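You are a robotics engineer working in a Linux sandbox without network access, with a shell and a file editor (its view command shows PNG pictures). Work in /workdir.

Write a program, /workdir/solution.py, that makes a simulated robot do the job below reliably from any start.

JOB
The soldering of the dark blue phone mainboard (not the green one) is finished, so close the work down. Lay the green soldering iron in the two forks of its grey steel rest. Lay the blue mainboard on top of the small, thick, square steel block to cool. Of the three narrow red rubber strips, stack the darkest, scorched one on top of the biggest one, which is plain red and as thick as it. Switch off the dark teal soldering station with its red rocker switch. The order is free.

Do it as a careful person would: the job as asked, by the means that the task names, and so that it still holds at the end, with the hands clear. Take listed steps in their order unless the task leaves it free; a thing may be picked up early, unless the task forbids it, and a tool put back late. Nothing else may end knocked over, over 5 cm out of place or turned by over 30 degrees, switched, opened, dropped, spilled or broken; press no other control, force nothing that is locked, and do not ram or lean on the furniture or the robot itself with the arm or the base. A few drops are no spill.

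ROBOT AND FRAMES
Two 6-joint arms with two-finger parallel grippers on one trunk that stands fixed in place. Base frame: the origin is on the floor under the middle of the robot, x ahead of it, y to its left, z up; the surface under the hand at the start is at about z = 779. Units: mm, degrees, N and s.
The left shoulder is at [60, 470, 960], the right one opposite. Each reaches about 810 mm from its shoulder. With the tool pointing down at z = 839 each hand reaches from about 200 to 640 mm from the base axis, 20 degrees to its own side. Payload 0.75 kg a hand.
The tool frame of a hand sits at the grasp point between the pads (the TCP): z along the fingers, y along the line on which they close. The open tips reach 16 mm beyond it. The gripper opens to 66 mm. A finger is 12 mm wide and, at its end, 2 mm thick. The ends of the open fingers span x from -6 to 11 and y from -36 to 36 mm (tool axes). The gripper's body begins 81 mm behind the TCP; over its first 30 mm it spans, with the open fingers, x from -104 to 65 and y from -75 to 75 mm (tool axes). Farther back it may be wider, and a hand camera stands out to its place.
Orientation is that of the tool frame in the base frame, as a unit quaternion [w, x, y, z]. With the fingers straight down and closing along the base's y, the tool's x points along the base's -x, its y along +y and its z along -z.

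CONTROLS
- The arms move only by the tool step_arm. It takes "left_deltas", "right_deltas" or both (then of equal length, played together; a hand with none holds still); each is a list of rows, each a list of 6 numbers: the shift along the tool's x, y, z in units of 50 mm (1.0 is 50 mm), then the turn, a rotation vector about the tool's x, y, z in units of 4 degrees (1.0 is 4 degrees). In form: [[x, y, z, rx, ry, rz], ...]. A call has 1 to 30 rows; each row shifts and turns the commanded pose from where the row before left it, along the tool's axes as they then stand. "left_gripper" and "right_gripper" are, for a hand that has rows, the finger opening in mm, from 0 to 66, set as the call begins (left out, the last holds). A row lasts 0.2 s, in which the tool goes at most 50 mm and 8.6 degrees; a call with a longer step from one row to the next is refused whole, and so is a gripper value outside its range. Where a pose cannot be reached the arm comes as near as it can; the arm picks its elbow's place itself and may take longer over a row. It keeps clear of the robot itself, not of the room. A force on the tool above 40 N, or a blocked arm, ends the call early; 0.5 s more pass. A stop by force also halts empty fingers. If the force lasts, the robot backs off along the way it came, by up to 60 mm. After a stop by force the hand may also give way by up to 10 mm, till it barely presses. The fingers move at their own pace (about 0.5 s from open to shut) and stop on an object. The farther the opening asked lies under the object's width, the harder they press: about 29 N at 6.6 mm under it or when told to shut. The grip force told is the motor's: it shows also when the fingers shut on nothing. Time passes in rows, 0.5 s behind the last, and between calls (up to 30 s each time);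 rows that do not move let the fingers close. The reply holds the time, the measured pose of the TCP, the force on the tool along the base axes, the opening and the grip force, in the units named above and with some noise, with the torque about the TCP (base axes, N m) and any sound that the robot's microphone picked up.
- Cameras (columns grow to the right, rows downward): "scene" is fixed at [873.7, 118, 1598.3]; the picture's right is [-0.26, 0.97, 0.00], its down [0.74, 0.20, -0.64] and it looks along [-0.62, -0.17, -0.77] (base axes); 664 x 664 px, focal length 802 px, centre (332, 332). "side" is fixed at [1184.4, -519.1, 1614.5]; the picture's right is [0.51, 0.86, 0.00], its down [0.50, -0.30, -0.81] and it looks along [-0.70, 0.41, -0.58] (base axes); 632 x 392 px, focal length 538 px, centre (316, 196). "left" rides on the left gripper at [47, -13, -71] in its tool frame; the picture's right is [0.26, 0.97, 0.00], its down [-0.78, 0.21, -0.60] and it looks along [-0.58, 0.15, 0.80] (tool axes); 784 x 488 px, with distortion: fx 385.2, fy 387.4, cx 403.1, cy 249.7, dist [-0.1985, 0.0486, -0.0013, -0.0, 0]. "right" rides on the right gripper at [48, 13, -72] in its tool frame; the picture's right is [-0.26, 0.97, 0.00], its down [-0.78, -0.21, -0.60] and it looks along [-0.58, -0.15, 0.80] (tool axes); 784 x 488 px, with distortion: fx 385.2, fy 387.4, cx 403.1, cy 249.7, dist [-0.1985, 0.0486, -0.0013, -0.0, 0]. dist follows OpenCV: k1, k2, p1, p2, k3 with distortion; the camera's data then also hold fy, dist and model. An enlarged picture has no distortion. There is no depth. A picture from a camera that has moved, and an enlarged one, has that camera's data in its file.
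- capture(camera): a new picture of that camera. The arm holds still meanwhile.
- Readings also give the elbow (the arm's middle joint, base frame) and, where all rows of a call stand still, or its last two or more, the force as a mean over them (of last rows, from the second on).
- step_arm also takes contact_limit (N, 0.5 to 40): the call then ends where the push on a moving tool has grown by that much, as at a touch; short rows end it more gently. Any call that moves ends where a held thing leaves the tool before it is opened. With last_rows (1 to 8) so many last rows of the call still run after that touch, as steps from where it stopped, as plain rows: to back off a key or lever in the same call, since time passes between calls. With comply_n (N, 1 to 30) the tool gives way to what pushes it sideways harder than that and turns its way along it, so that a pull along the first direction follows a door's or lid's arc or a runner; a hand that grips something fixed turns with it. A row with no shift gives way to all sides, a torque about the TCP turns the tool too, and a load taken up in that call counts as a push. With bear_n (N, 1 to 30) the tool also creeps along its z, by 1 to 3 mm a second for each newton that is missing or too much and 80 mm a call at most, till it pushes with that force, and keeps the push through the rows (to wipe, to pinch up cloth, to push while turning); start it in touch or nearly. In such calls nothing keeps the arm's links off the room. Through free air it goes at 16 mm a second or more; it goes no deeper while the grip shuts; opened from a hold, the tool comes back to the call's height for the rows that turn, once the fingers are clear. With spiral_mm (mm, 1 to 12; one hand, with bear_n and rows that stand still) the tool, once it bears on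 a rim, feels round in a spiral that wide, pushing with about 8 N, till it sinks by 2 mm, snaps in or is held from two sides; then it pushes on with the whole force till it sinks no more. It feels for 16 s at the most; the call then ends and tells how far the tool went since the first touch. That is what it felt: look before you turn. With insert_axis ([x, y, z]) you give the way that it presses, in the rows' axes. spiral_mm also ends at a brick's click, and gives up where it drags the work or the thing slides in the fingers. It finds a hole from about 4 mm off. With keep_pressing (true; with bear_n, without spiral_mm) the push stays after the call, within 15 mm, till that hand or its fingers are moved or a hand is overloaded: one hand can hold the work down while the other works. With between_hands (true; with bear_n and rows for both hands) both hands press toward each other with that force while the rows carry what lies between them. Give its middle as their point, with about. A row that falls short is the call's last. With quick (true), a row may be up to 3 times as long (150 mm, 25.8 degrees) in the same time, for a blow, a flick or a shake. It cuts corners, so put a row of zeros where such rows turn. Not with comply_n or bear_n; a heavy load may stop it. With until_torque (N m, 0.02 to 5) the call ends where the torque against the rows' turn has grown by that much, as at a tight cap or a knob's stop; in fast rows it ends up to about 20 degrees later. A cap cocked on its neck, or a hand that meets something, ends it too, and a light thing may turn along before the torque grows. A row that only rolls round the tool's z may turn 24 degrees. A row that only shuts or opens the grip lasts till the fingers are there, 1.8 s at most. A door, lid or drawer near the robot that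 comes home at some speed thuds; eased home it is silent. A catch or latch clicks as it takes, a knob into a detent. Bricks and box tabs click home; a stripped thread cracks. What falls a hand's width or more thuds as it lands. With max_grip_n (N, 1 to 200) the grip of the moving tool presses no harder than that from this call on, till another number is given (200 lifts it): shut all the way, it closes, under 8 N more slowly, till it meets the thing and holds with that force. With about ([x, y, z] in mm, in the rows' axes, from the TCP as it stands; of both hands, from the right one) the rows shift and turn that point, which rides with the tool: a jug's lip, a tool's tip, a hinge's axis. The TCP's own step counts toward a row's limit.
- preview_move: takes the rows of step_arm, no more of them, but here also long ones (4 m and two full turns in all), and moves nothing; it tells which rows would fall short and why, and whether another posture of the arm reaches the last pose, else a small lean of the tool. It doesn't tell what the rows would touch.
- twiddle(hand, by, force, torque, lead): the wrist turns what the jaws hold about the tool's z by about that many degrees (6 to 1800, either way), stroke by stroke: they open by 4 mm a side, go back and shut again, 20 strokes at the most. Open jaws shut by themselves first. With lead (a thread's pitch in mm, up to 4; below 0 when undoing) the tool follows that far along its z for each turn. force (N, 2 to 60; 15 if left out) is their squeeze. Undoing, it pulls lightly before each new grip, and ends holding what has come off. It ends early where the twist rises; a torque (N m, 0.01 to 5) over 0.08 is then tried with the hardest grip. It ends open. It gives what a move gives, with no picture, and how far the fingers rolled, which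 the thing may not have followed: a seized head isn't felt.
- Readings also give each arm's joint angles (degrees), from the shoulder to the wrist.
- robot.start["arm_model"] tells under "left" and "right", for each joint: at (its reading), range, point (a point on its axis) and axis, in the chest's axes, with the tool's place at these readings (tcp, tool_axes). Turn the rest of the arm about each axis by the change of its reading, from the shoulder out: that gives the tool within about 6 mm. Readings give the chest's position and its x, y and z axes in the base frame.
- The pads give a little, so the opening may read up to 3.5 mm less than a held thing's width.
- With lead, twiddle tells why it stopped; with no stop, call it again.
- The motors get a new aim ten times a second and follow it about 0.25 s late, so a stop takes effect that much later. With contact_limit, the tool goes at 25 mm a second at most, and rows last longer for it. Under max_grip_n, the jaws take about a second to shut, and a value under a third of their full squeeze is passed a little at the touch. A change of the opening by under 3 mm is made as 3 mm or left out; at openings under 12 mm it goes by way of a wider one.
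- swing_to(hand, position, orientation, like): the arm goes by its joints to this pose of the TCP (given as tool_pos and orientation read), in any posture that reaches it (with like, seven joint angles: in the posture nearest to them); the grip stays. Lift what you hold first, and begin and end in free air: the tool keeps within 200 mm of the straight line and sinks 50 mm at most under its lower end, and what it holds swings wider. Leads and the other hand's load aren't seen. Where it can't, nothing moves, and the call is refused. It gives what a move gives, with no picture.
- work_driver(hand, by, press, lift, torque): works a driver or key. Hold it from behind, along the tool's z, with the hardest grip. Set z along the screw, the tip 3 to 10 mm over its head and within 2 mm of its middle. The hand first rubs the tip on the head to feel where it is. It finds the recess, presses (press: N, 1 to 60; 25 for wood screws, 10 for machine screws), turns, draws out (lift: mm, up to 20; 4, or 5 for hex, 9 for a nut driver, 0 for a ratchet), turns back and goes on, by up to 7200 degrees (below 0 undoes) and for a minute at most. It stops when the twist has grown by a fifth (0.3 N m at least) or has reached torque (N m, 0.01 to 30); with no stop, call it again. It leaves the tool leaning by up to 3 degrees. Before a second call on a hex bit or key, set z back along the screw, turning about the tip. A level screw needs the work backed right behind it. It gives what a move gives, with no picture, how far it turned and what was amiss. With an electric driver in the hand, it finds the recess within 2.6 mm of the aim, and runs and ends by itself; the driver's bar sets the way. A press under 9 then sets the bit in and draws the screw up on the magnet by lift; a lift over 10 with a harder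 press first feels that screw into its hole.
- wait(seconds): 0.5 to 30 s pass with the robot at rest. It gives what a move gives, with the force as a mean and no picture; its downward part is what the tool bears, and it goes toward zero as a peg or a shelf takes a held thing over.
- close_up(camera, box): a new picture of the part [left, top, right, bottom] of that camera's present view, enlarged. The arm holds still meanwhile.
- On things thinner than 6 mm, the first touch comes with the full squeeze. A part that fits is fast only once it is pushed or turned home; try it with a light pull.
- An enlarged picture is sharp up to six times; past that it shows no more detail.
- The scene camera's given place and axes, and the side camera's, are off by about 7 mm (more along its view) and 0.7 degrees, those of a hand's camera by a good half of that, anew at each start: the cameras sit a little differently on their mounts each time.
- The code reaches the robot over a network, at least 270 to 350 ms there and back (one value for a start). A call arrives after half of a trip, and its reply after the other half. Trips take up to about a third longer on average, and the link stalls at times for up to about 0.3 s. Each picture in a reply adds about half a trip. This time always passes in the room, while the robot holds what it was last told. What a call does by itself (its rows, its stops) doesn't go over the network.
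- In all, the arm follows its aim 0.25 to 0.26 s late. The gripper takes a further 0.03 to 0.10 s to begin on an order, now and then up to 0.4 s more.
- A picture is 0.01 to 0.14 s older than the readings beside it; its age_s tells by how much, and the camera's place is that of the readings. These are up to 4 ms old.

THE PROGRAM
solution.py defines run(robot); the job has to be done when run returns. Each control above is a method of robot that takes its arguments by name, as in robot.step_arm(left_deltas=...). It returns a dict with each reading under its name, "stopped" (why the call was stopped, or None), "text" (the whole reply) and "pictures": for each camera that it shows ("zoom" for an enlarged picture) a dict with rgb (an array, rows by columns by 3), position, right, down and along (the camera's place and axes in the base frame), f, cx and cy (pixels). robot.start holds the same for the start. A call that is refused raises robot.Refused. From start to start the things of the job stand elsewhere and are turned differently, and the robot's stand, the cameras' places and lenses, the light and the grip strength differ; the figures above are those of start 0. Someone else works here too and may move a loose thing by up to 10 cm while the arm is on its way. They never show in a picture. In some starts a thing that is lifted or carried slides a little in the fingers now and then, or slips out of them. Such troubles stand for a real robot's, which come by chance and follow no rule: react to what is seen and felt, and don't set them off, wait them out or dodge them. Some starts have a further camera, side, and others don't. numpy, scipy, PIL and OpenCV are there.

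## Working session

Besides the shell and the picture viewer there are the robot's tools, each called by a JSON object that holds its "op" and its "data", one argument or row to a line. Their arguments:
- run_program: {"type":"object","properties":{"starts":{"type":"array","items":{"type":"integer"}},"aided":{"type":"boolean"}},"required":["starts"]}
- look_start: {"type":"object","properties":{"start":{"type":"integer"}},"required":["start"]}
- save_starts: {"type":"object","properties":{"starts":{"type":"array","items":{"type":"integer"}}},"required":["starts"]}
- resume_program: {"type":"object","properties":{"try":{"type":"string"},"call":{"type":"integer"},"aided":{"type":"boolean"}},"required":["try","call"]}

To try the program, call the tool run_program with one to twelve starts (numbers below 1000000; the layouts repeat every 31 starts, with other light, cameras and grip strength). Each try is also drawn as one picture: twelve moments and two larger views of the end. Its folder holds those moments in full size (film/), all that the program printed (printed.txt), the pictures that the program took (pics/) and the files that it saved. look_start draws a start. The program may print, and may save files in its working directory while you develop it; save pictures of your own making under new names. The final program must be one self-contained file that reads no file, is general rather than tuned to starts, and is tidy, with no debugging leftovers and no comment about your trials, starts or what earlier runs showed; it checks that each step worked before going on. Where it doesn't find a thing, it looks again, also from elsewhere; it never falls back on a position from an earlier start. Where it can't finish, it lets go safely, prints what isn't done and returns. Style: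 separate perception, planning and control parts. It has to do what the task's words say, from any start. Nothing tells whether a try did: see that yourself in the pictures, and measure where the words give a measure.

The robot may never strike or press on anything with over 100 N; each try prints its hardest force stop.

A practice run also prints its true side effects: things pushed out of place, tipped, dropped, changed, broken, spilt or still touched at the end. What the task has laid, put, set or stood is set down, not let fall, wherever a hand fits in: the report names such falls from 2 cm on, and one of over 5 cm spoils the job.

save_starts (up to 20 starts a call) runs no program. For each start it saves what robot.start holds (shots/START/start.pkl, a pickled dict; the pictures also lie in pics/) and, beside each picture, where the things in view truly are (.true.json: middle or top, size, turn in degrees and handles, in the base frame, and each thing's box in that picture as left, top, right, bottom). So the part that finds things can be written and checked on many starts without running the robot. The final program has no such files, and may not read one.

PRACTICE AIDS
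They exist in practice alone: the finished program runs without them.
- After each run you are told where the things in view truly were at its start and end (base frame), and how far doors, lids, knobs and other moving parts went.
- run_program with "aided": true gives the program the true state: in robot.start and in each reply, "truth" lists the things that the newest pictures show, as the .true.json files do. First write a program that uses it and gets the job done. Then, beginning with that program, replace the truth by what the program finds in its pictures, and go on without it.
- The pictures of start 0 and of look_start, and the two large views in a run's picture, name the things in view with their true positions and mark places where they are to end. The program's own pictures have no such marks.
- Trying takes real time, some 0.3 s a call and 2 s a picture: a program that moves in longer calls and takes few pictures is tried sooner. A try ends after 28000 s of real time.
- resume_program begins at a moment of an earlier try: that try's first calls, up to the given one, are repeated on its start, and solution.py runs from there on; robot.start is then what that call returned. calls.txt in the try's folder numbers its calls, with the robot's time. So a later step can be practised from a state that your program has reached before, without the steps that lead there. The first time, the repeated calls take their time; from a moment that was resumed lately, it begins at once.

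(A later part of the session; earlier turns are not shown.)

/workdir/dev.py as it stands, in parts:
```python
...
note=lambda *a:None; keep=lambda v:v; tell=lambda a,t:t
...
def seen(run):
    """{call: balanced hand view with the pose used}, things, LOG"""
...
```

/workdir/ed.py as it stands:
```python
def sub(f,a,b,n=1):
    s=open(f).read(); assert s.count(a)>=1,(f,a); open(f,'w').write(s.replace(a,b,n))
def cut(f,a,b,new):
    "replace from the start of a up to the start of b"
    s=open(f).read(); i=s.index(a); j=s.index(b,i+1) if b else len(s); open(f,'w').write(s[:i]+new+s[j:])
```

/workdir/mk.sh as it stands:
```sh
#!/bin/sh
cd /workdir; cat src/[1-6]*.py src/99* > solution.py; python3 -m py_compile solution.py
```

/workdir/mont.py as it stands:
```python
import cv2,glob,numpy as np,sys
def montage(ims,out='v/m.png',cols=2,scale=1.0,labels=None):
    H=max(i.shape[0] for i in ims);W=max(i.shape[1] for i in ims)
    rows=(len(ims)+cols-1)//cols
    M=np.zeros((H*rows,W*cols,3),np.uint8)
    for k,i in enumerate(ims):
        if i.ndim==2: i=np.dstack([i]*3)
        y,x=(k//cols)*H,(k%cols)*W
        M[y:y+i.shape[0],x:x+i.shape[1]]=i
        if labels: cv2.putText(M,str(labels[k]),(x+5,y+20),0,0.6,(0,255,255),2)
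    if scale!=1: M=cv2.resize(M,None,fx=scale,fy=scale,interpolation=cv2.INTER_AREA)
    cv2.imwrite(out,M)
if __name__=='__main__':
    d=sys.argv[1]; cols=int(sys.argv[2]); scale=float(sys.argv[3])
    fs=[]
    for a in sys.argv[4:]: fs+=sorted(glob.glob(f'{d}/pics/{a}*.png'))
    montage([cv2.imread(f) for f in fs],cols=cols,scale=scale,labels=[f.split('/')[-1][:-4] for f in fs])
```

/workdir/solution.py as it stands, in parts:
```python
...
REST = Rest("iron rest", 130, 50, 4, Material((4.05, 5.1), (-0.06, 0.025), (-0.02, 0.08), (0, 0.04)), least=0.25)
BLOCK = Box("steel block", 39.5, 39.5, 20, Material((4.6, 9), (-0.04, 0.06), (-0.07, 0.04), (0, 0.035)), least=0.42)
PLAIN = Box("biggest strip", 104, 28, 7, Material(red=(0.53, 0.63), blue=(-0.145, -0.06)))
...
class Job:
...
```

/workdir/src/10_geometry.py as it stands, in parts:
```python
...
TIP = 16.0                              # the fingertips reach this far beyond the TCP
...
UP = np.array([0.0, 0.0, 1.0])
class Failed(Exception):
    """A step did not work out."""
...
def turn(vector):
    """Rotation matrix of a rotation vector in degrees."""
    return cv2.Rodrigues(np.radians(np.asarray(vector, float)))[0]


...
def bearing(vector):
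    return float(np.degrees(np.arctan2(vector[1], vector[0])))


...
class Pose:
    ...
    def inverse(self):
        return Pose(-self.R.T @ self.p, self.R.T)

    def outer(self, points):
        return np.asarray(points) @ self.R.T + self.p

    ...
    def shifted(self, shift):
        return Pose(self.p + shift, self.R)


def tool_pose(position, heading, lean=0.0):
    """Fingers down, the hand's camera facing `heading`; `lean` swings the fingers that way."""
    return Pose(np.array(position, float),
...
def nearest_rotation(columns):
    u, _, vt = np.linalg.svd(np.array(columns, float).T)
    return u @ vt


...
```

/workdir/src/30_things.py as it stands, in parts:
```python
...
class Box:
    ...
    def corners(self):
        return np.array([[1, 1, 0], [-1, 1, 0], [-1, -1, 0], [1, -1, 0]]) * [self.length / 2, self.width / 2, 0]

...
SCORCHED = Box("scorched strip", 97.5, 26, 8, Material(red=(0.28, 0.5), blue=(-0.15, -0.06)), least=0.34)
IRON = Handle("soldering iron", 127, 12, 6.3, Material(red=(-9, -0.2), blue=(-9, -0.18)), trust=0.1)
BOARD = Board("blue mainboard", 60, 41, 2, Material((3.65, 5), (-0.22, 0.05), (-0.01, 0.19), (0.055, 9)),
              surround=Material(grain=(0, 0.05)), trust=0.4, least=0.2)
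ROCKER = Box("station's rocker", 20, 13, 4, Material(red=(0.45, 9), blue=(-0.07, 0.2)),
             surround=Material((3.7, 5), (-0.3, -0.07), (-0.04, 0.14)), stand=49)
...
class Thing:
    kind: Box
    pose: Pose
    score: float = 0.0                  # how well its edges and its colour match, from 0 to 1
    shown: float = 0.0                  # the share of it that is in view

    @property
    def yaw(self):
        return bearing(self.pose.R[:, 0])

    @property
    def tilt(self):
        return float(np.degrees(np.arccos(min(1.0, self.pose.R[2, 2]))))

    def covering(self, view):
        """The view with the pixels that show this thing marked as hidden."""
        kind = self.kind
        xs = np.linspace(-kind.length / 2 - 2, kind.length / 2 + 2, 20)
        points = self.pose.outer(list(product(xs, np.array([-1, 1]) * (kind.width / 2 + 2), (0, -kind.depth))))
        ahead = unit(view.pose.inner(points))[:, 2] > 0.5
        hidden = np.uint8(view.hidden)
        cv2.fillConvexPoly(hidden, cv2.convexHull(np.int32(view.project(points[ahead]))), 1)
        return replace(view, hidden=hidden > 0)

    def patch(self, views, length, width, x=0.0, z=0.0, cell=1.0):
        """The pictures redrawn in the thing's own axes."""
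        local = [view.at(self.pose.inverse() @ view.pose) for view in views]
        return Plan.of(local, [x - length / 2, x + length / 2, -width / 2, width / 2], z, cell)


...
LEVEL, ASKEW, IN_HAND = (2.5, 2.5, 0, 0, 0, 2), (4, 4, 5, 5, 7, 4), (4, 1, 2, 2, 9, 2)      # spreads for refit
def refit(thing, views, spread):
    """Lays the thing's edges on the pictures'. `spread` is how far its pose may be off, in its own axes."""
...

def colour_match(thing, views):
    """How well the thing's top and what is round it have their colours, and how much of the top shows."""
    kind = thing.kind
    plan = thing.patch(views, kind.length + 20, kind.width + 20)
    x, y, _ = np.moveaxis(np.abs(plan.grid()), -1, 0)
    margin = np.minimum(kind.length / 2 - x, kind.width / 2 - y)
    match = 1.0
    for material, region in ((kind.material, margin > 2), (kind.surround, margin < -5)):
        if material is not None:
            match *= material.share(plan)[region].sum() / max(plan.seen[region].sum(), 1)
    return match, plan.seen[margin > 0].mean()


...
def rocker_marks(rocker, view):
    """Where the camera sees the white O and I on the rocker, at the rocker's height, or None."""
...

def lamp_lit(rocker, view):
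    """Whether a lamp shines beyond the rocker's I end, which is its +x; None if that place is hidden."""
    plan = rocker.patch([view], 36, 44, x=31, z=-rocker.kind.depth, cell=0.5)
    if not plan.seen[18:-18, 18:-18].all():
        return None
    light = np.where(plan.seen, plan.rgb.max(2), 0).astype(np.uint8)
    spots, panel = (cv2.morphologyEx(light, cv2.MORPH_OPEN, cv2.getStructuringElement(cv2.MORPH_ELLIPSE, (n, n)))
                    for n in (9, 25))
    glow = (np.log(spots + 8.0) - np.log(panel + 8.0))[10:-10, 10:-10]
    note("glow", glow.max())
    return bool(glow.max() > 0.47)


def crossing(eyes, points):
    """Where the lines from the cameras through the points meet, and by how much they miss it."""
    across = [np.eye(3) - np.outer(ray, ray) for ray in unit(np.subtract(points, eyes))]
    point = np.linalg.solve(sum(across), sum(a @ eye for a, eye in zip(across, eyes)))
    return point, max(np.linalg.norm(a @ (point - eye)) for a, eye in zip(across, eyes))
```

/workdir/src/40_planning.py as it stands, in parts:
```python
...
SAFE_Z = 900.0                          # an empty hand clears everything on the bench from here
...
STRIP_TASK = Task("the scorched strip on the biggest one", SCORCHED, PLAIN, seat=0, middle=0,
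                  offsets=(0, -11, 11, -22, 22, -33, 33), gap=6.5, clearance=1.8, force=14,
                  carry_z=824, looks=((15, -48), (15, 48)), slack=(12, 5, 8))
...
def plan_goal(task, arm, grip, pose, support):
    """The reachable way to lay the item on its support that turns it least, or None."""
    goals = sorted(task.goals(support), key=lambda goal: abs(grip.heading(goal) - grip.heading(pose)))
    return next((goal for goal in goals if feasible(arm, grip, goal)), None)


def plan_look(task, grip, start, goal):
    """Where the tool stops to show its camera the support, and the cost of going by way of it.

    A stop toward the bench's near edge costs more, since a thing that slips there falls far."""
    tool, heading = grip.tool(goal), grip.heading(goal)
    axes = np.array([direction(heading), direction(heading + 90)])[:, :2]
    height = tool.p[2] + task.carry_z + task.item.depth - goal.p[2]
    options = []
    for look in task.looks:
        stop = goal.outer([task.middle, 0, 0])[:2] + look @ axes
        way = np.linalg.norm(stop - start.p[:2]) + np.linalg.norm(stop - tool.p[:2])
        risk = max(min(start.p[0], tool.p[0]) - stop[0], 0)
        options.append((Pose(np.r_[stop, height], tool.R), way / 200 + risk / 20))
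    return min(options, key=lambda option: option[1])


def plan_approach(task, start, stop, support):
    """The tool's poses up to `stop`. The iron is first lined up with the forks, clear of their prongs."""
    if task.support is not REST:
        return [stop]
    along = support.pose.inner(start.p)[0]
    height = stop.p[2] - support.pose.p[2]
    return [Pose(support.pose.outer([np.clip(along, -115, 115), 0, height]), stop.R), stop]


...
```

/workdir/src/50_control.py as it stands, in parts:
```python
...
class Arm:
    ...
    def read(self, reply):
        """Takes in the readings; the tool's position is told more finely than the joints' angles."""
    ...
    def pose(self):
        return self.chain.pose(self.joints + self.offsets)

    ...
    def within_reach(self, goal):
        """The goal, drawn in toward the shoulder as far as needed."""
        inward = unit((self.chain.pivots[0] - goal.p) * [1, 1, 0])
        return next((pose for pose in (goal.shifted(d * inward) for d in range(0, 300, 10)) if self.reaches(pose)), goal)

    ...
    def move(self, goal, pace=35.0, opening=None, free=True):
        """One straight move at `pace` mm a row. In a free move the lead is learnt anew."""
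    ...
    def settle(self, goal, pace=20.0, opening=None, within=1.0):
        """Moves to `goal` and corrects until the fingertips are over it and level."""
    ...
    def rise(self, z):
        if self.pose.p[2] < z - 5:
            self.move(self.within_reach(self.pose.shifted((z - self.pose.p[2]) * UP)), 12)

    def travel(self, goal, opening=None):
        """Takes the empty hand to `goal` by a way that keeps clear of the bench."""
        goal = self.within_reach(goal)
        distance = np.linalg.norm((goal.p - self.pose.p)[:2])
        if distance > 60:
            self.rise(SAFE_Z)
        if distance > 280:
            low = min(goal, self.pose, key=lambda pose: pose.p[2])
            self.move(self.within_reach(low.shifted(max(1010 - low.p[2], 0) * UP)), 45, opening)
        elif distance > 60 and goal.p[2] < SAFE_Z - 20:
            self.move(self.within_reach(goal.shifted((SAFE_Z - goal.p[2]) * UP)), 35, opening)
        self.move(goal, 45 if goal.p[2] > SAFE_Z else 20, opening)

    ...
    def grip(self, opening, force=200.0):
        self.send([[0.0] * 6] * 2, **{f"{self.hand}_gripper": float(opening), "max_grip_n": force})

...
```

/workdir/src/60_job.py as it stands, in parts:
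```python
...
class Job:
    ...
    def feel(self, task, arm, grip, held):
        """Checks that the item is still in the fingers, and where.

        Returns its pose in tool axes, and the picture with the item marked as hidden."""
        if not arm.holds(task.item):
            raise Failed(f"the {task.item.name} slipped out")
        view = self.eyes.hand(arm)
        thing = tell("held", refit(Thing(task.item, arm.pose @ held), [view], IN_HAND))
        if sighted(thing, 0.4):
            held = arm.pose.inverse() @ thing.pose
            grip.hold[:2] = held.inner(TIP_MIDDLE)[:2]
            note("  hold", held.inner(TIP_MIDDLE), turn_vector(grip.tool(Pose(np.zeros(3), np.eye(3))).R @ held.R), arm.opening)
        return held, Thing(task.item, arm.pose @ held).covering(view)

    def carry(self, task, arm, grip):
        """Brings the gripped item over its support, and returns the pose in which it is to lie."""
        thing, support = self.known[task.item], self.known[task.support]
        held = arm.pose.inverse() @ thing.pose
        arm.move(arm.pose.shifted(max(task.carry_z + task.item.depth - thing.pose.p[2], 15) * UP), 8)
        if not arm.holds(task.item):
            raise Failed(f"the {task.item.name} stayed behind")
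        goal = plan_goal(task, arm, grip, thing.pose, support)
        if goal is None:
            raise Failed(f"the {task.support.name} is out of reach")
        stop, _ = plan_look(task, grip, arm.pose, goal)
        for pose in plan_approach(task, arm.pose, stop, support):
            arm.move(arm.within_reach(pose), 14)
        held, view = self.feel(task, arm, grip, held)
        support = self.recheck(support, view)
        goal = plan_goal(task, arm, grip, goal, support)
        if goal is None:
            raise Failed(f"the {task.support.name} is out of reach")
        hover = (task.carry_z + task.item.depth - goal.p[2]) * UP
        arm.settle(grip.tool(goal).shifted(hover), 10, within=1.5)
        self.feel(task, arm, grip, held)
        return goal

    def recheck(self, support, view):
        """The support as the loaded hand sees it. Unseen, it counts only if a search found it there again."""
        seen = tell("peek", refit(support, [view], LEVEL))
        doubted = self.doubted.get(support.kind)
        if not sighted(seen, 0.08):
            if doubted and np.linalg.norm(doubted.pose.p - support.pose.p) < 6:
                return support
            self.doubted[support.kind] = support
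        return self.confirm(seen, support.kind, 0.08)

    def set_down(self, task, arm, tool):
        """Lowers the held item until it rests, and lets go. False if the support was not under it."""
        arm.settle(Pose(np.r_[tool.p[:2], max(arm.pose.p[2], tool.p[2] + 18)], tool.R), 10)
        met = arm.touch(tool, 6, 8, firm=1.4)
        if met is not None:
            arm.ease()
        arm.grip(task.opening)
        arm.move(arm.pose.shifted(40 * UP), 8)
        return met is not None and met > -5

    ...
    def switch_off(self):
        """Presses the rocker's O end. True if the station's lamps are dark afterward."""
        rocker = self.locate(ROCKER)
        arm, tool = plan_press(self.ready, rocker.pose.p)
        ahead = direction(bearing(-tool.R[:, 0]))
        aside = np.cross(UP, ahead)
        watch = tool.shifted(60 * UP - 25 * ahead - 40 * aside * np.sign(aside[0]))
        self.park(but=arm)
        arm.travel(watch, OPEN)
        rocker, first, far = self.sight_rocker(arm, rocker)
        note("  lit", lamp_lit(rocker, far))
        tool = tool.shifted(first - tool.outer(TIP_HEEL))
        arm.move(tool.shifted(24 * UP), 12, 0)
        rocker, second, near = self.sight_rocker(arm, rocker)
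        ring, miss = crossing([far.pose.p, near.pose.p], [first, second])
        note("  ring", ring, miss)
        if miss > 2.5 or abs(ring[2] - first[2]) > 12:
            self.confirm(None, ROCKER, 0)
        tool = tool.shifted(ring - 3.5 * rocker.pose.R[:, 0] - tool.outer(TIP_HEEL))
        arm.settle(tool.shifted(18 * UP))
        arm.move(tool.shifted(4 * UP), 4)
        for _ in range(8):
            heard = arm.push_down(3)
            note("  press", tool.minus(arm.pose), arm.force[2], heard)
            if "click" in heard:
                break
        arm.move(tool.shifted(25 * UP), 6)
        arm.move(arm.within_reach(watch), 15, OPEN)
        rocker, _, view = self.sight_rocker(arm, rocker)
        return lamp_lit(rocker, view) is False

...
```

View /workdir/v/m.png

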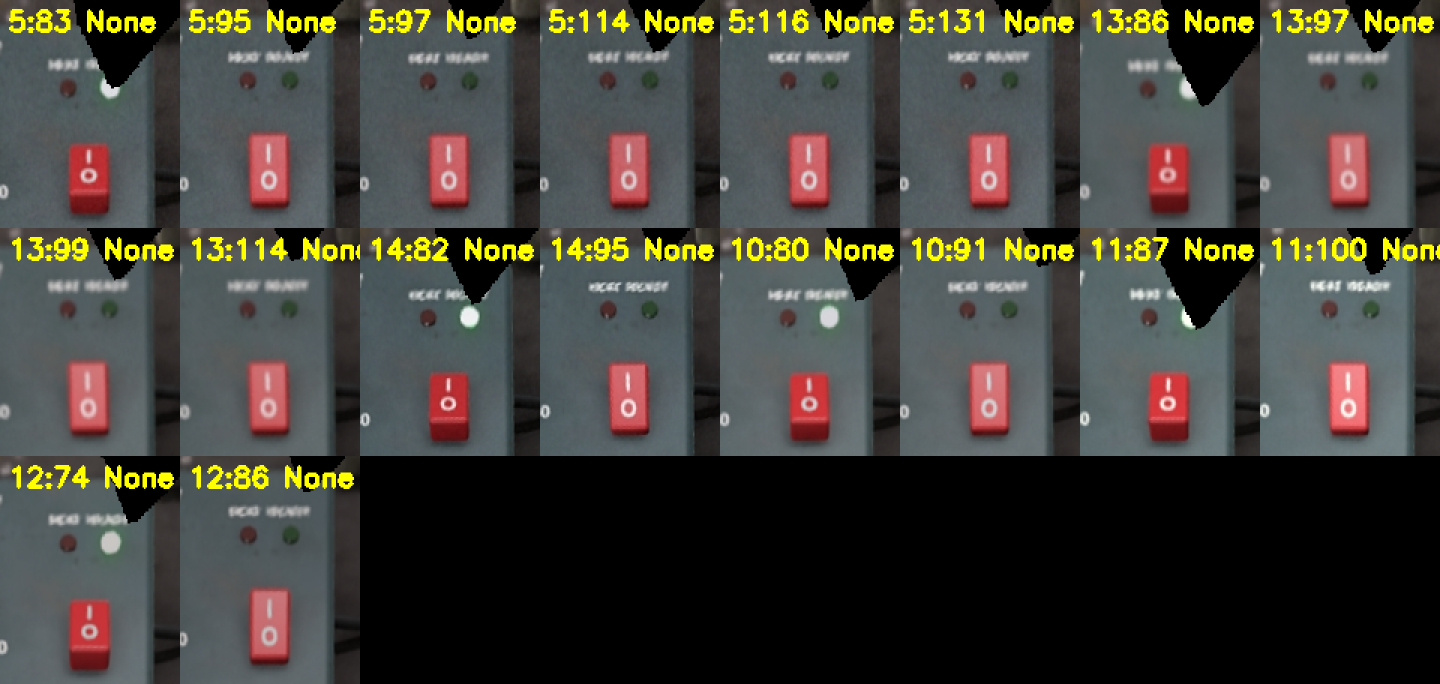

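```bash
cd /workdir && python3 - <<'E'
from ed import *
f='src/30_things.py'
cut(f,'def lamp_lit(','def crossing(','''def lamp_lit(rocker, view):
    """Whether a lamp shines beyond the rocker's I end, which is its +x; None if that place is hidden."""
    plan = rocker.patch([view], 16, 28, x=26.5, z=-rocker.kind.depth, cell=0.5)
    if plan.seen.mean() < 0.97:
        return None
    light = plan.rgb.max(2)
    spots = cv2.erode(light, cv2.getStructuringElement(cv2.MORPH_ELLIPSE, (7, 7)))[3:-3, 3:-3]
    note("glow", spots.max() / np.median(light))
    return bool(spots.max() > 1.45 * np.median(light))


''')
sub(f,'''    def covering(self, view):''','''    @property
    def lowest(self):
        return self.pose.outer(self.kind.corners())[:, 2].min() - self.kind.depth

    def covering(self, view):''')
sub(f,'''def colour_match(thing, views):''','''def refit_held(thing, tool, view):
    """Like refit, for a thing in the fingers, which may have swung about their tips."""
    tips = tool.outer(TIP * UP)
    fits = []
    for angle in (0, -13, 13, -26, 26):
        swing = turn(angle * tool.R[:, 1])
        fit = refit(Thing(thing.kind, Pose(tips + swing @ (thing.pose.p - tips), swing @ thing.pose.R)), [view], IN_HAND)
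        fits.append((fit.score * (0.7 if angle else 1), fit))
    return max(fits, key=lambda entry: entry[0])[1]


def colour_match(thing, views):''')
E
cat > th.py <<'E'
import dev
from dev import *
for run in sys.argv[1:]:
    V,T,L=seen(run)
    rk=[t for t in T if 'rocker' in t[2]][0]
    rocker=Thing(ROCKER,Pose(rk[3],rk[4])); out=[]
    for i in [int(l.split()[0]) for l in open(run+'/notes.txt') if ' marks' in l]:
        v=V[i]; m=rocker_marks(rocker,v)
        if m is None or v.pose.p[2]<945: continue
        axis = rocker.pose.R[:, 0] * np.sign(rocker.pose.R[:, 0] @ (m[1] - m[0]))
        got=[]; dev.note=lambda *a:got.append(a[1])
        lamp_lit(Thing(ROCKER, Pose(m.mean(0), turn(bearing(axis) * UP))),v); out.append('%.2f'%got[0] if got else '-')
    s=run[5:]+' lamp '+' '.join(out)+' |'
    kinds={k.name:k for k in (IRON,SCORCHED,BOARD)}
    for i,tag,name,p,R,score in T:
        if tag!='held': continue
        v=V[i]; hand=L[i][1]['camera']; r=[x[2] for x in L[:i+1] if hand+'_tool_pos' in x[2]][-1]
        q=r[hand+'_orientation']; head=bearing(-Rotation.from_quat(q[1:]+q[:1]).as_matrix()[:,0])
        # tool from the camera: nominal mount
        side=-1 if hand=='left' else 1
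        mount=Pose(np.array([47.5,13*side,-71.5]),nearest_rotation([[-0.26*side,0.97,0],[-0.78,-0.21*side,-0.6],[-0.58,-0.15*side,0.8]]))
        tool=v.pose@mount.inverse()
        t=refit_held(Thing(kinds[name],Pose(p,R)),tool,v)
        s+=' %s %.2f>%.2f %.0f°'%(name.split()[1][:2],score,t.score,t.tilt)
    print(s)
E
python3 th.py runs/014_start* runs/011_start{4,5,9} runs/010_start0
```

```text
014_start10 lamp 2.08 1.05 | ir 0.99>0.99 1° ir 0.98>0.99 2° st 0.54>0.54 2° st 0.52>0.49 4° ma 0.36>0.35 1° ma 0.39>0.39 0°
014_start11 lamp - 1.06 | ir 0.98>0.99 4° ir 0.97>0.98 5° st 0.10>0.68 27° st 0.15>0.62 27° ma 0.38>0.38 0° ma 0.33>0.32 0°
014_start12 lamp 2.00 1.07 | ir 0.99>0.98 2° ir 0.99>0.99 2° st 0.58>0.55 3° st 0.56>0.57 3° ma 0.32>0.33 2° ma 0.37>0.37 1°
014_start13 lamp - 1.05 1.06 1.05 | ir 0.98>0.98 6° ir 0.98>0.98 6° st 0.13>0.65 22° st 0.38>0.39 9° ma 0.25>0.25 2° ma 0.33>0.35 1°
014_start14 lamp 2.54 1.04 | ir 0.98>0.99 2° ir 0.97>0.97 1° st 0.56>0.57 4° st 0.49>0.50 4° ma 0.37>0.37 2° ma 0.40>0.40 1°
014_start15 lamp 2.10 1.04 | ir 0.99>0.99 2° ir 0.97>0.97 2° st 0.48>0.49 0° st 0.55>0.53 1° ma 0.30>0.28 1° ma 0.33>0.32 0°
014_start17 lamp - 1.03 | ir 0.67>0.98 9° ir 0.99>0.99 7° st 0.52>0.51 1° st 0.52>0.48 2° ma 0.32>0.32 0° ma 0.30>0.31 1°
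014_start5 lamp - 1.02 1.03 1.03 1.04 1.05 | ir 0.98>0.99 2° ir 0.98>0.98 1° st 0.52>0.51 1° st 0.46>0.46 1° ma 0.36>0.38 1° ma 0.46>0.45 1°
011_start4 lamp 2.24 1.04 | ir 0.98>0.99 4° ir 0.99>0.99 2° st 0.54>0.52 2° st 0.55>0.75 6° ma 0.50>0.50 3° ma 0.51>0.47 2°
011_start5 lamp 2.33 1.03 | ir 0.99>0.99 1° ir 0.97>0.72 3° st 0.50>0.52 2° st 0.45>0.47 2° ma 0.34>0.34 5° ma 0.26>0.26 6°
011_start9 lamp 2.27 1.04 | ir 0.68>0.98 1° ir 0.98>0.98 2° st 0.57>0.59 2° st 0.54>0.54 6° ma 0.32>0.31 1° ma 0.26>0.26 0°
010_start0 lamp 2.27 1.03 | ir 0.98>0.77 0° ir 0.82>0.83 1° st 0.56>0.59 1° st 0.56>0.53 2° ma 0.44>0.45 1° ma 0.48>0.47 2°
```

```bash
cd /workdir && python3 - <<'E'
from ed import *
f='src/60_job.py'
sub(f,'refit(Thing(task.item, arm.pose @ held), [view], IN_HAND))','refit_held(Thing(task.item, arm.pose @ held), arm.pose, view))')
cut(f,'    def carry(self','    def recheck(','''    def carry(self, task, arm, grip):
        """Brings the gripped item over its support, and returns the pose in which it is to lie."""
        thing, support = self.known[task.item], self.known[task.support]
        held = arm.pose.inverse() @ thing.pose
        arm.move(arm.pose.shifted(max(task.carry_z - thing.lowest, 15) * UP), 8)
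        held, _ = self.feel(task, arm, grip, held)
        height = arm.pose.p[2] + task.carry_z - Thing(task.item, arm.pose @ held).lowest
        arm.rise(height)
        goal = plan_goal(task, arm, grip, thing.pose, support)
        if goal:
            stop, _ = plan_look(task, grip, arm.pose, goal)
            for pose in plan_approach(task, arm.pose, stop, support):
                arm.move(arm.within_reach(pose.at_height(height)), 14)
            held, view = self.feel(task, arm, grip, held)
            goal = plan_goal(task, arm, grip, goal, self.recheck(support, view))
        if not goal:
            raise Failed(f"the {task.support.name} is out of reach")
        arm.settle(grip.tool(goal).at_height(height), 10, within=1.5)
        self.feel(task, arm, grip, held)
        return goal

''')
sub(f,"arm.settle(Pose(np.r_[tool.p[:2], max(arm.pose.p[2], tool.p[2] + 18)], tool.R), 10)","arm.settle(tool.at_height(max(arm.pose.p[2], tool.p[2] + 18)), 10)")
sub(f,"60 * UP - 25 * ahead - 40 * aside","60 * UP - 25 * ahead - 48 * aside")
sub(f,'''        arm.move(tool.shifted(4 * UP), 4)
''','''        arm.move(tool.shifted(4 * UP), 4)
        limit = arm.force[2] + 14
''')
sub(f,'if "click" in heard:','if "click" in heard or arm.force[2] > limit:')
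sub('src/10_geometry.py','''        return Pose(self.p + shift, self.R)
''','''        return Pose(self.p + shift, self.R)

    def at_height(self, z):
        return Pose(np.r_[self.p[:2], z], self.R)
''')
f='src/50_control.py'
sub(f,"self.pose.shifted((z - self.pose.p[2]) * UP)","self.pose.at_height(z)")
sub(f,"low.shifted(max(1010 - low.p[2], 0) * UP)","low.at_height(max(low.p[2], 1010))")
sub(f,"goal.shifted((SAFE_Z - goal.p[2]) * UP)","goal.at_height(SAFE_Z)")
f='src/40_planning.py'
sub(f,'''    height = tool.p[2] + task.carry_z + task.item.depth - goal.p[2]
''','')
sub(f,"Pose(np.r_[stop, height], tool.R)","Pose(np.r_[stop, tool.p[2]], tool.R)")
sub(f,'''    height = stop.p[2] - support.pose.p[2]
''','')
sub(f,"[np.clip(along, -115, 115), 0, height]","[np.clip(along, -115, 115), 0, 0]")
sub(f,'"""The tool\'s poses up to `stop`. The iron','"""The way to `stop`, seen from above. The iron')
sub(f,"gap=6.5, clearance=1.8, force=14","gap=6.5, clearance=1.8, force=200")
E
./mk.sh; grep -n "ahead = \|aside = \|watch" src/60_job.py
```

```text
238:        ahead = direction(bearing(-tool.R[:, 0]))
239:        aside = np.cross(UP, ahead)
240:        watch = tool.shifted(60 * UP - 25 * ahead - 48 * aside * np.sign(aside[0]))
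242:        arm.travel(watch, OPEN)
262:        arm.move(arm.within_reach(watch), 15, OPEN)
```

{"op": "run_program", "data": {
  "starts": [11,13,18,19,20],
  "aided": true
}}

```text
start 11: the program ran to its end; ended at 314 s after 193 calls; force stops 0; side effects: none; picture: runs/015_start11/film.png
truly, at the start (base frame, mm): soldering iron middle [271.0, 3.0, 795.0], turned -101.0 degrees; iron rest top [297.0, -155.0, 804.0], turned -90.0 degrees; blue phone mainboard middle [274.0, 135.0, 790.0], turned -90.0 degrees; steel bench block middle [281.0, 217.0, 793.0], turned -90.0 degrees; scorched rubber block middle [311.0, 125.0, 792.0], turned -90.0 degrees; long rubber block middle [367.0, 225.0, 787.0], turned 0.0 degrees; soldering station switch middle [556.0, -118.0, 830.0], turned to 12.0 degrees (shut -12.0, open 12.0); wide rubber offcut middle [340.0, -54.0, 785.0], turned 0.0 degrees; iron rest middle [297.0, -155.0, 800.0], turned 0.0 degrees; flat file middle [362.0, -52.0, 789.0], turned -83.0 degrees; tin heat shield middle [342.0, 23.0, 788.0], turned -90.0 degrees; tweezers arm middle [361.0, 23.0, 793.0], turned to -0.0 degrees (shut 0.0, open 5.0); curing box lid middle [384.0, -221.0, 815.0], turned to -0.0 degrees (shut 0.0, open 100.0); black key flex middle [391.0, -50.0, 783.0], turned -94.0 degrees; curved tweezers middle [363.0, 32.0, 792.0], turned -55.0 degrees; small lithium cell middle [391.0, 19.0, 790.0], turned -140.0 degrees
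truly, at the end (base frame, mm): soldering iron middle [297.0, -137.0, 811.0], turned -89.0 degrees; iron rest top [297.0, -155.0, 804.0], turned -90.0 degrees; blue phone mainboard middle [281.0, 217.0, 805.0], turned -90.0 degrees; steel bench block middle [281.0, 217.0, 793.0], turned -90.0 degrees; scorched rubber block middle [368.0, 224.0, 794.0], turned 178.0 degrees; long rubber block middle [369.0, 224.0, 787.0], turned 0.0 degrees; soldering station switch middle [556.0, -118.0, 830.0], turned to -12.0 degrees (shut -12.0, open 12.0); charger switch middle [490.0, 575.0, 987.0], turned to -12.0 degrees (shut -12.0, open 12.0); heating plate switch middle [307.0, -582.0, 827.0], turned to -12.0 degrees (shut -12.0, open 12.0); heating plate dial middle [305.0, -515.0, 836.0], turned to 0.0 degrees (shut 0.0, open 240.0); screen heating plate middle [400.0, -540.0, 806.0], turned -90.0 degrees; green antenna board middle [237.0, 486.0, 782.0], turned -60.0 degrees; sponge middle [325.0, 770.0, 792.0]; earbud case lid middle [318.0, 416.0, 823.0], turned to -0.0 degrees (shut 0.0, open 105.0); cut piece of backlight plate middle [262.0, 470.0, 780.0], turned -24.0 degrees; lid middle [310.0, 940.0, 923.0], turned -90.0 degrees
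truly, parts that move: soldering station switch turns from -12 (shut) to 12 (open) degrees: 12 at the start, -12 to 12 on the way, -12 at the end; tweezers arm turns from 0 (shut) to 5 (open) degrees: -0 at the start, -0 to -0 on the way, -0 at the end; curing box lid turns from 0 (shut) to 100 (open) degrees: -0 at the start, -0 to -0 on the way, -0 at the end; charger switch turns from -12 (shut) to 12 (open) degrees: -12 at the start, -12 to -12 on the way, -12 at the end; heating plate switch turns from -12 (shut) to 12 (open) degrees: -12 at the start, -12 to -12 on the way, -12 at the end; heating plate dial turns from 0 (shut) to 240 (open) degrees: 0 at the start, 0 to 0 on the way, 0 at the end; earbud case lid turns from 0 (shut) to 105 (open) degrees: -0 at the start, -0 to -0 on the way, -0 at the end; curing box button slides from 0 (shut) to 2 (open) mm: -0 at the start, -0 to -0 on the way, -0 at the end
All done.

start 13: the program ran to its end; ended at 323 s after 191 calls; force stops 0; side effects: none; picture: runs/015_start13/film.png
truly, at the start (base frame, mm): soldering iron middle [271.0, 3.0, 795.0], turned -101.0 degrees; iron rest top [297.0, -155.0, 804.0], turned -90.0 degrees; blue phone mainboard middle [274.0, 135.0, 790.0], turned -90.0 degrees; steel bench block middle [281.0, 217.0, 793.0], turned -90.0 degrees; scorched rubber block middle [311.0, 125.0, 792.0], turned -90.0 degrees; long rubber block middle [367.0, 225.0, 787.0], turned 0.0 degrees; soldering station switch middle [556.0, -118.0, 830.0], turned to 12.0 degrees (shut -12.0, open 12.0); wide rubber offcut middle [340.0, -54.0, 785.0], turned 0.0 degrees; flat file middle [362.0, -52.0, 789.0], turned -83.0 degrees; iron rest middle [297.0, -155.0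, 800.0], turned 0.0 degrees; red soldering pad middle [322.0, 70.0, 785.0], turned -92.0 degrees; earpiece speaker middle [407.0, 106.0, 789.0], turned -66.0 degrees; silicone work mat middle [364.0, 84.0, 784.0], turned -92.0 degrees; white ear tip middle [432.0, 152.0, 789.0], turned -87.0 degrees; tin heat shield middle [342.0, 23.0, 788.0], turned -90.0 degrees; tweezers arm middle [361.0, 23.0, 793.0], turned to -0.0 degrees (shut 0.0, open 5.0)
truly, at the end (base frame, mm): soldering iron middle [296.0, -140.0, 811.0], turned -89.0 degrees; iron rest top [297.0, -155.0, 804.0], turned -90.0 degrees; blue phone mainboard middle [281.0, 216.0, 805.0], turned -89.0 degrees; steel bench block middle [281.0, 217.0, 793.0], turned -90.0 degrees; scorched rubber block middle [369.0, 225.0, 794.0], turned 178.0 degrees; long rubber block middle [369.0, 224.0, 787.0], turned -1.0 degrees; soldering station switch middle [556.0, -118.0, 830.0], turned to -12.0 degrees (shut -12.0, open 12.0); heating plate switch middle [308.0, -582.0, 827.0], turned to -12.0 degrees (shut -12.0, open 12.0); heating plate dial middle [305.0, -515.0, 836.0], turned to 0.0 degrees (shut 0.0, open 240.0); green antenna board middle [237.0, 487.0, 782.0], turned -60.0 degrees; earbud case lid middle [318.0, 416.0, 823.0], turned to -0.0 degrees (shut 0.0, open 105.0); sponge middle [325.0, 770.0, 792.0]; cut piece of backlight plate middle [262.0, 470.0, 780.0], turned -24.0 degrees; screen heating plate middle [400.0, -540.0, 806.0], turned -90.0 degrees; white supply lead middle [351.0, 380.0, 844.0]; red supply lead middle [338.0, 390.0, 832.0]
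truly, parts that move: soldering station switch turns from -12 (shut) to 12 (open) degrees: 12 at the start, -12 to 12 on the way, -12 at the end; tweezers arm turns from 0 (shut) to 5 (open) degrees: -0 at the start, -0 to -0 on the way, -0 at the end; curing box lid turns from 0 (shut) to 100 (open) degrees: -0 at the start, -0 to -0 on the way, -0 at the end; heating plate switch turns from -12 (shut) to 12 (open) degrees: -12 at the start, -12 to -12 on the way, -12 at the end; heating plate dial turns from 0 (shut) to 240 (open) degrees: 0 at the start, 0 to 0 on the way, 0 at the end; earbud case lid turns from 0 (shut) to 105 (open) degrees: -0 at the start, -0 to -0 on the way, -0 at the end; curing box button slides from 0 (shut) to 2 (open) mm: -0 at the start, -0 to -0 on the way, -0 at the end; temperature dial turns from 0 (shut) to 240 (open) degrees: 120 at the start, 120 to 120 on the way, 120 at the end
All done.

start 18: the program ran to its end; ended at 314 s after 195 calls; force stops 0; side effects: none; picture: runs/015_start18/film.png
truly, at the start (base frame, mm): soldering iron middle [271.0, 3.0, 795.0], turned -101.0 degrees; iron rest top [297.0, -155.0, 804.0], turned -90.0 degrees; blue phone mainboard middle [274.0, 135.0, 790.0], turned -90.0 degrees; steel bench block middle [281.0, 217.0, 793.0], turned -90.0 degrees; scorched rubber block middle [311.0, 125.0, 792.0], turned -90.0 degrees; long rubber block middle [367.0, 225.0, 787.0], turned 0.0 degrees; soldering station switch middle [556.0, -118.0, 830.0], turned to 12.0 degrees (shut -12.0, open 12.0); tan supply lead middle [365.0, 378.0, 845.0]; white supply lead middle [351.0, 380.0, 844.0]; beige supply lead middle [359.0, 388.0, 840.0]; wide rubber offcut middle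 [340.0, -54.0, 785.0], turned 0.0 degrees; iron rest middle [297.0, -155.0, 800.0], turned 0.0 degrees; flat file middle [362.0, -52.0, 789.0], turned -83.0 degrees; white ear tip middle [432.0, 152.0, 789.0], turned -87.0 degrees; earbud cell middle [425.0, 154.0, 785.0], turned -101.0 degrees; loudspeaker module middle [346.0, 296.0, 785.0], turned -28.0 degrees
truly, at the end (base frame, mm): soldering iron middle [296.0, -138.0, 811.0], turned -90.0 degrees; iron rest top [297.0, -155.0, 804.0], turned -90.0 degrees; blue phone mainboard middle [280.0, 218.0, 805.0], turned -90.0 degrees; steel bench block middle [281.0, 217.0, 793.0], turned -90.0 degrees; scorched rubber block middle [366.0, 223.0, 794.0], turned 178.0 degrees; long rubber block middle [368.0, 224.0, 787.0], turned 0.0 degrees; soldering station switch middle [556.0, -118.0, 830.0], turned to -12.0 degrees (shut -12.0, open 12.0); charger switch middle [490.0, 575.0, 987.0], turned to -12.0 degrees (shut -12.0, open 12.0); heating plate switch middle [307.0, -582.0, 827.0], turned to -12.0 degrees (shut -12.0, open 12.0); heating plate dial middle [305.0, -515.0, 836.0], turned to 0.0 degrees (shut 0.0, open 240.0); green antenna board middle [237.0, 486.0, 782.0], turned -60.0 degrees; screen heating plate middle [400.0, -540.0, 806.0], turned -90.0 degrees; earbud case lid middle [318.0, 416.0, 823.0], turned to -0.0 degrees (shut 0.0, open 105.0); sponge middle [325.0, 770.0, 792.0]; cut piece of backlight plate middle [262.0, 470.0, 780.0], turned -24.0 degrees; white supply lead middle [351.0, 380.0, 844.0]
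truly, parts that move: soldering station switch turns from -12 (shut) to 12 (open) degrees: 12 at the start, -12 to 12 on the way, -12 at the end; charger switch turns from -12 (shut) to 12 (open) degrees: -12 at the start, -12 to -12 on the way, -12 at the end; curing box lid turns from 0 (shut) to 100 (open) degrees: -0 at the start, -0 to -0 on the way, -0 at the end; tweezers arm turns from 0 (shut) to 5 (open) degrees: -0 at the start, -0 to -0 on the way, -0 at the end; heating plate switch turns from -12 (shut) to 12 (open) degrees: -12 at the start, -12 to -12 on the way, -12 at the end; heating plate dial turns from 0 (shut) to 240 (open) degrees: 0 at the start, 0 to 0 on the way, 0 at the end; earbud case lid turns from 0 (shut) to 105 (open) degrees: -0 at the start, -0 to -0 on the way, -0 at the end; curing box button slides from 0 (shut) to 2 (open) mm: -0 at the start, -0 to -0 on the way, -0 at the end
All done.

start 19: the program ran to its end; ended at 329 s after 192 calls; force stops 0; side effects: none; picture: runs/015_start19/film.png
truly, at the start (base frame, mm): soldering iron middle [271.0, 3.0, 795.0], turned -101.0 degrees; iron rest top [297.0, -155.0, 804.0], turned -90.0 degrees; blue phone mainboard middle [274.0, 135.0, 790.0], turned -90.0 degrees; steel bench block middle [281.0, 217.0, 793.0], turned -90.0 degrees; scorched rubber block middle [311.0, 125.0, 792.0], turned -90.0 degrees; long rubber block middle [367.0, 225.0, 787.0], turned 0.0 degrees; soldering station switch middle [556.0, -118.0, 830.0], turned to 12.0 degrees (shut -12.0, open 12.0); tan supply lead middle [365.0, 378.0, 845.0]; white supply lead middle [351.0, 380.0, 844.0]; beige supply lead middle [359.0, 388.0, 840.0]; curing box lid middle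 [384.0, -221.0, 815.0], turned to -0.0 degrees (shut 0.0, open 100.0); red supply lead middle [338.0, 390.0, 832.0]; iron rest middle [297.0, -155.0, 800.0], turned 0.0 degrees; loudspeaker module middle [346.0, 296.0, 785.0], turned -28.0 degrees; wide rubber offcut middle [340.0, -54.0, 785.0], turned 0.0 degrees; flat file middle [362.0, -52.0, 789.0], turned -83.0 degrees
truly, at the end (base frame, mm): soldering iron middle [298.0, -140.0, 811.0], turned -90.0 degrees; iron rest top [297.0, -155.0, 804.0], turned -90.0 degrees; blue phone mainboard middle [282.0, 216.0, 805.0], turned -90.0 degrees; steel bench block middle [281.0, 217.0, 793.0], turned -90.0 degrees; scorched rubber block middle [368.0, 225.0, 794.0], turned 177.0 degrees; long rubber block middle [368.0, 224.0, 787.0], turned 0.0 degrees; soldering station switch middle [556.0, -118.0, 830.0], turned to -12.0 degrees (shut -12.0, open 12.0); heating plate switch middle [308.0, -582.0, 827.0], turned to -12.0 degrees (shut -12.0, open 12.0); heating plate dial middle [305.0, -515.0, 836.0], turned to 0.0 degrees (shut 0.0, open 240.0); green antenna board middle [237.0, 487.0, 782.0], turned -60.0 degrees; earbud case lid middle [318.0, 416.0, 823.0], turned to -0.0 degrees (shut 0.0, open 105.0); sponge middle [325.0, 770.0, 792.0]; cut piece of backlight plate middle [262.0, 470.0, 780.0], turned -24.0 degrees; screen heating plate middle [400.0, -540.0, 806.0], turned -90.0 degrees; white supply lead middle [351.0, 380.0, 844.0]; red supply lead middle [338.0, 390.0, 832.0]
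truly, parts that move: soldering station switch turns from -12 (shut) to 12 (open) degrees: 12 at the start, -12 to 12 on the way, -12 at the end; curing box lid turns from 0 (shut) to 100 (open) degrees: -0 at the start, -0 to -0 on the way, -0 at the end; right mat lid turns from 0 (shut) to 130 (open) degrees: -0 at the start, -0 to -0 on the way, -0 at the end; heating plate switch turns from -12 (shut) to 12 (open) degrees: -12 at the start, -12 to -12 on the way, -12 at the end; heating plate dial turns from 0 (shut) to 240 (open) degrees: 0 at the start, 0 to 0 on the way, 0 at the end; earbud case lid turns from 0 (shut) to 105 (open) degrees: -0 at the start, -0 to -0 on the way, -0 at the end; tweezers arm turns from 0 (shut) to 5 (open) degrees: -0 at the start, -0 to -0 on the way, -0 at the end; curing box button slides from 0 (shut) to 2 (open) mm: -0 at the start, -0 to -0 on the way, -0 at the end
All done.

start 20: the program ran to its end; ended at 318 s after 189 calls; force stops 0; side effects: none; picture: runs/015_start20/film.png
truly, at the start (base frame, mm): soldering iron middle [271.0, 3.0, 795.0], turned -101.0 degrees; iron rest top [297.0, -155.0, 804.0], turned -90.0 degrees; blue phone mainboard middle [274.0, 135.0, 790.0], turned -90.0 degrees; steel bench block middle [281.0, 217.0, 793.0], turned -90.0 degrees; scorched rubber block middle [311.0, 125.0, 792.0], turned -90.0 degrees; long rubber block middle [367.0, 225.0, 787.0], turned 0.0 degrees; soldering station switch middle [556.0, -118.0, 830.0], turned to 12.0 degrees (shut -12.0, open 12.0); wide rubber offcut middle [340.0, -54.0, 785.0], turned 0.0 degrees; flat file middle [362.0, -52.0, 789.0], turned -83.0 degrees; iron rest middle [297.0, -155.0, 800.0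], turned 0.0 degrees; tin heat shield middle [342.0, 23.0, 788.0], turned -90.0 degrees; tweezers arm middle [361.0, 23.0, 793.0], turned to -0.0 degrees (shut 0.0, open 5.0); black key flex middle [391.0, -50.0, 783.0], turned -94.0 degrees; curved tweezers middle [363.0, 32.0, 792.0], turned -55.0 degrees; curing box lid middle [384.0, -221.0, 815.0], turned to -0.0 degrees (shut 0.0, open 100.0); small lithium cell middle [391.0, 19.0, 790.0], turned -140.0 degrees
truly, at the end (base frame, mm): soldering iron middle [294.0, -137.0, 811.0], turned -87.0 degrees; iron rest top [297.0, -155.0, 804.0], turned -90.0 degrees; blue phone mainboard middle [281.0, 218.0, 805.0], turned -90.0 degrees; steel bench block middle [281.0, 217.0, 793.0], turned -90.0 degrees; scorched rubber block middle [365.0, 224.0, 794.0], turned 177.0 degrees; long rubber block middle [368.0, 224.0, 787.0], turned 0.0 degrees; soldering station switch middle [556.0, -118.0, 830.0], turned to -12.0 degrees (shut -12.0, open 12.0); charger switch middle [490.0, 575.0, 987.0], turned to -12.0 degrees (shut -12.0, open 12.0); heating plate switch middle [308.0, -582.0, 827.0], turned to -12.0 degrees (shut -12.0, open 12.0); heating plate dial middle [305.0, -515.0, 836.0], turned to 0.0 degrees (shut 0.0, open 240.0); screen heating plate middle [400.0, -540.0, 806.0], turned -90.0 degrees; green antenna board middle [237.0, 487.0, 782.0], turned -60.0 degrees; sponge middle [325.0, 770.0, 792.0]; earbud case lid middle [318.0, 416.0, 823.0], turned to -0.0 degrees (shut 0.0, open 105.0); cut piece of backlight plate middle [262.0, 470.0, 780.0], turned -24.0 degrees; lid middle [310.0, 940.0, 923.0], turned -90.0 degrees
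truly, parts that move: soldering station switch turns from -12 (shut) to 12 (open) degrees: 12 at the start, -12 to 12 on the way, -12 at the end; tweezers arm turns from 0 (shut) to 5 (open) degrees: -0 at the start, -0 to -0 on the way, -0 at the end; curing box lid turns from 0 (shut) to 100 (open) degrees: -0 at the start, -0 to -0 on the way, -0 at the end; charger switch turns from -12 (shut) to 12 (open) degrees: -12 at the start, -12 to -12 on the way, -12 at the end; heating plate switch turns from -12 (shut) to 12 (open) degrees: -12 at the start, -12 to -12 on the way, -12 at the end; heating plate dial turns from 0 (shut) to 240 (open) degrees: 0 at the start, 0 to 0 on the way, 0 at the end; earbud case lid turns from 0 (shut) to 105 (open) degrees: -0 at the start, -0 to -0 on the way, -0 at the end; curing box button slides from 0 (shut) to 2 (open) mm: -0 at the start, -0 to -0 on the way, -0 at the end
All done.
```

```bash
cd /workdir && cat > summ.py <<'E'
import sys,re
for run in sys.argv[1:]:
    N=open(run+'/notes.txt').read().split('\n')
    f=lambda pat:[l for l in N if re.search(pat,l)]
    first=' '.join((re.search(r'score (\S+)',l) or [0,'None'])[1] for l in f(' first '))
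    held=' '.join('%s%s'%(l.split()[3][0],re.search(r'tilt (\d+)',l)[1]) for l in f(' held [a-z]+ [a-z]+ \['))
    shut=' '.join(l.split()[2] for l in f(' shut '))
    glow=' '.join('%.1f'%float(l.split()[2]) for l in f(' glow '))
    low=min([float(re.search(r'score (\S+)',l)[1]) for l in f(' (final|peek) .*score')] or [0])
    print(run[5:],'| first',first,'| shut',shut,'| tilt',held,'| glow',glow,'| low',low,'| searches',len(f(' search ')),'troubles',len(f('TROUBLE')))
E
python3 summ.py runs/015_start* 2>/dev/null
```

```text
015_start11 | first 0.43 0.88 0.64 0.77 0.70 0.46 0.67 | shut 10.4 23.2 40.5 | tilt i2 i3 i2 s3 s2 s2 m1 m1 m0 | glow 1.0 | low 0.32 | searches 0 troubles 0
015_start13 | first 0.31 0.89 0.67 0.69 0.67 0.37 0.74 | shut 10.5 23.1 40.5 | tilt i0 i0 i1 s1 s3 s7 m1 m1 m1 | glow 1.0 | low 0.36 | searches 0 troubles 0
015_start18 | first 0.54 0.56 0.66 0.68 0.82 0.56 0.64 | shut 10.4 23.4 40.6 | tilt i1 i1 i1 s2 s2 s1 m0 m0 m0 | glow 1.0 | low 0.36 | searches 0 troubles 0
015_start19 | first 0.44 0.91 0.65 0.56 0.70 0.53 0.83 | shut 10.4 23.6 40.4 | tilt i1 i1 i1 s1 s6 s7 m1 m1 m1 | glow 1.0 | low 0.42 | searches 0 troubles 0
015_start20 | first 0.37 0.90 0.72 0.71 0.78 0.51 0.80 | shut 10.4 22.9 40.3 | tilt i8 i10 i11 s1 s1 s1 m0 m1 m1 | glow 1.0 | low 0.29 | searches 0 troubles 0
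```

```bash
cd /workdir && cat > exp2.py <<'E'


_carry = Job.carry
_SH = [{REST: (0, 80), PLAIN: (35, 0), BLOCK: (10, -30)}, {REST: (22, 25), PLAIN: (0, -28), BLOCK: (60, -20)},
       {REST: (-3, 12), PLAIN: (-12, 4), BLOCK: (8, 9)}]
def carry(self, task, arm, grip):
    if not hasattr(self, "fake"):
        x, y, _ = self.known[ROCKER].pose.p
        self.fake = dict(_SH[0 if x > 585 else 1 if y < -145 else 2])
    if task.support in self.fake:
        s = self.known[task.support]
        self.known[task.support] = Thing(s.kind, s.pose.shifted(np.r_[self.fake.pop(task.support), 0]))
        note("FAKE", s.kind.name, s.pose.p, self.known[task.support].pose.p)
    return _carry(self, task, arm, grip)
Job.carry = carry
E
cat src/[1-6]*.py exp2.py src/99* > solution.py; python3 -m py_compile solution.py
```

```text
(no output)
```

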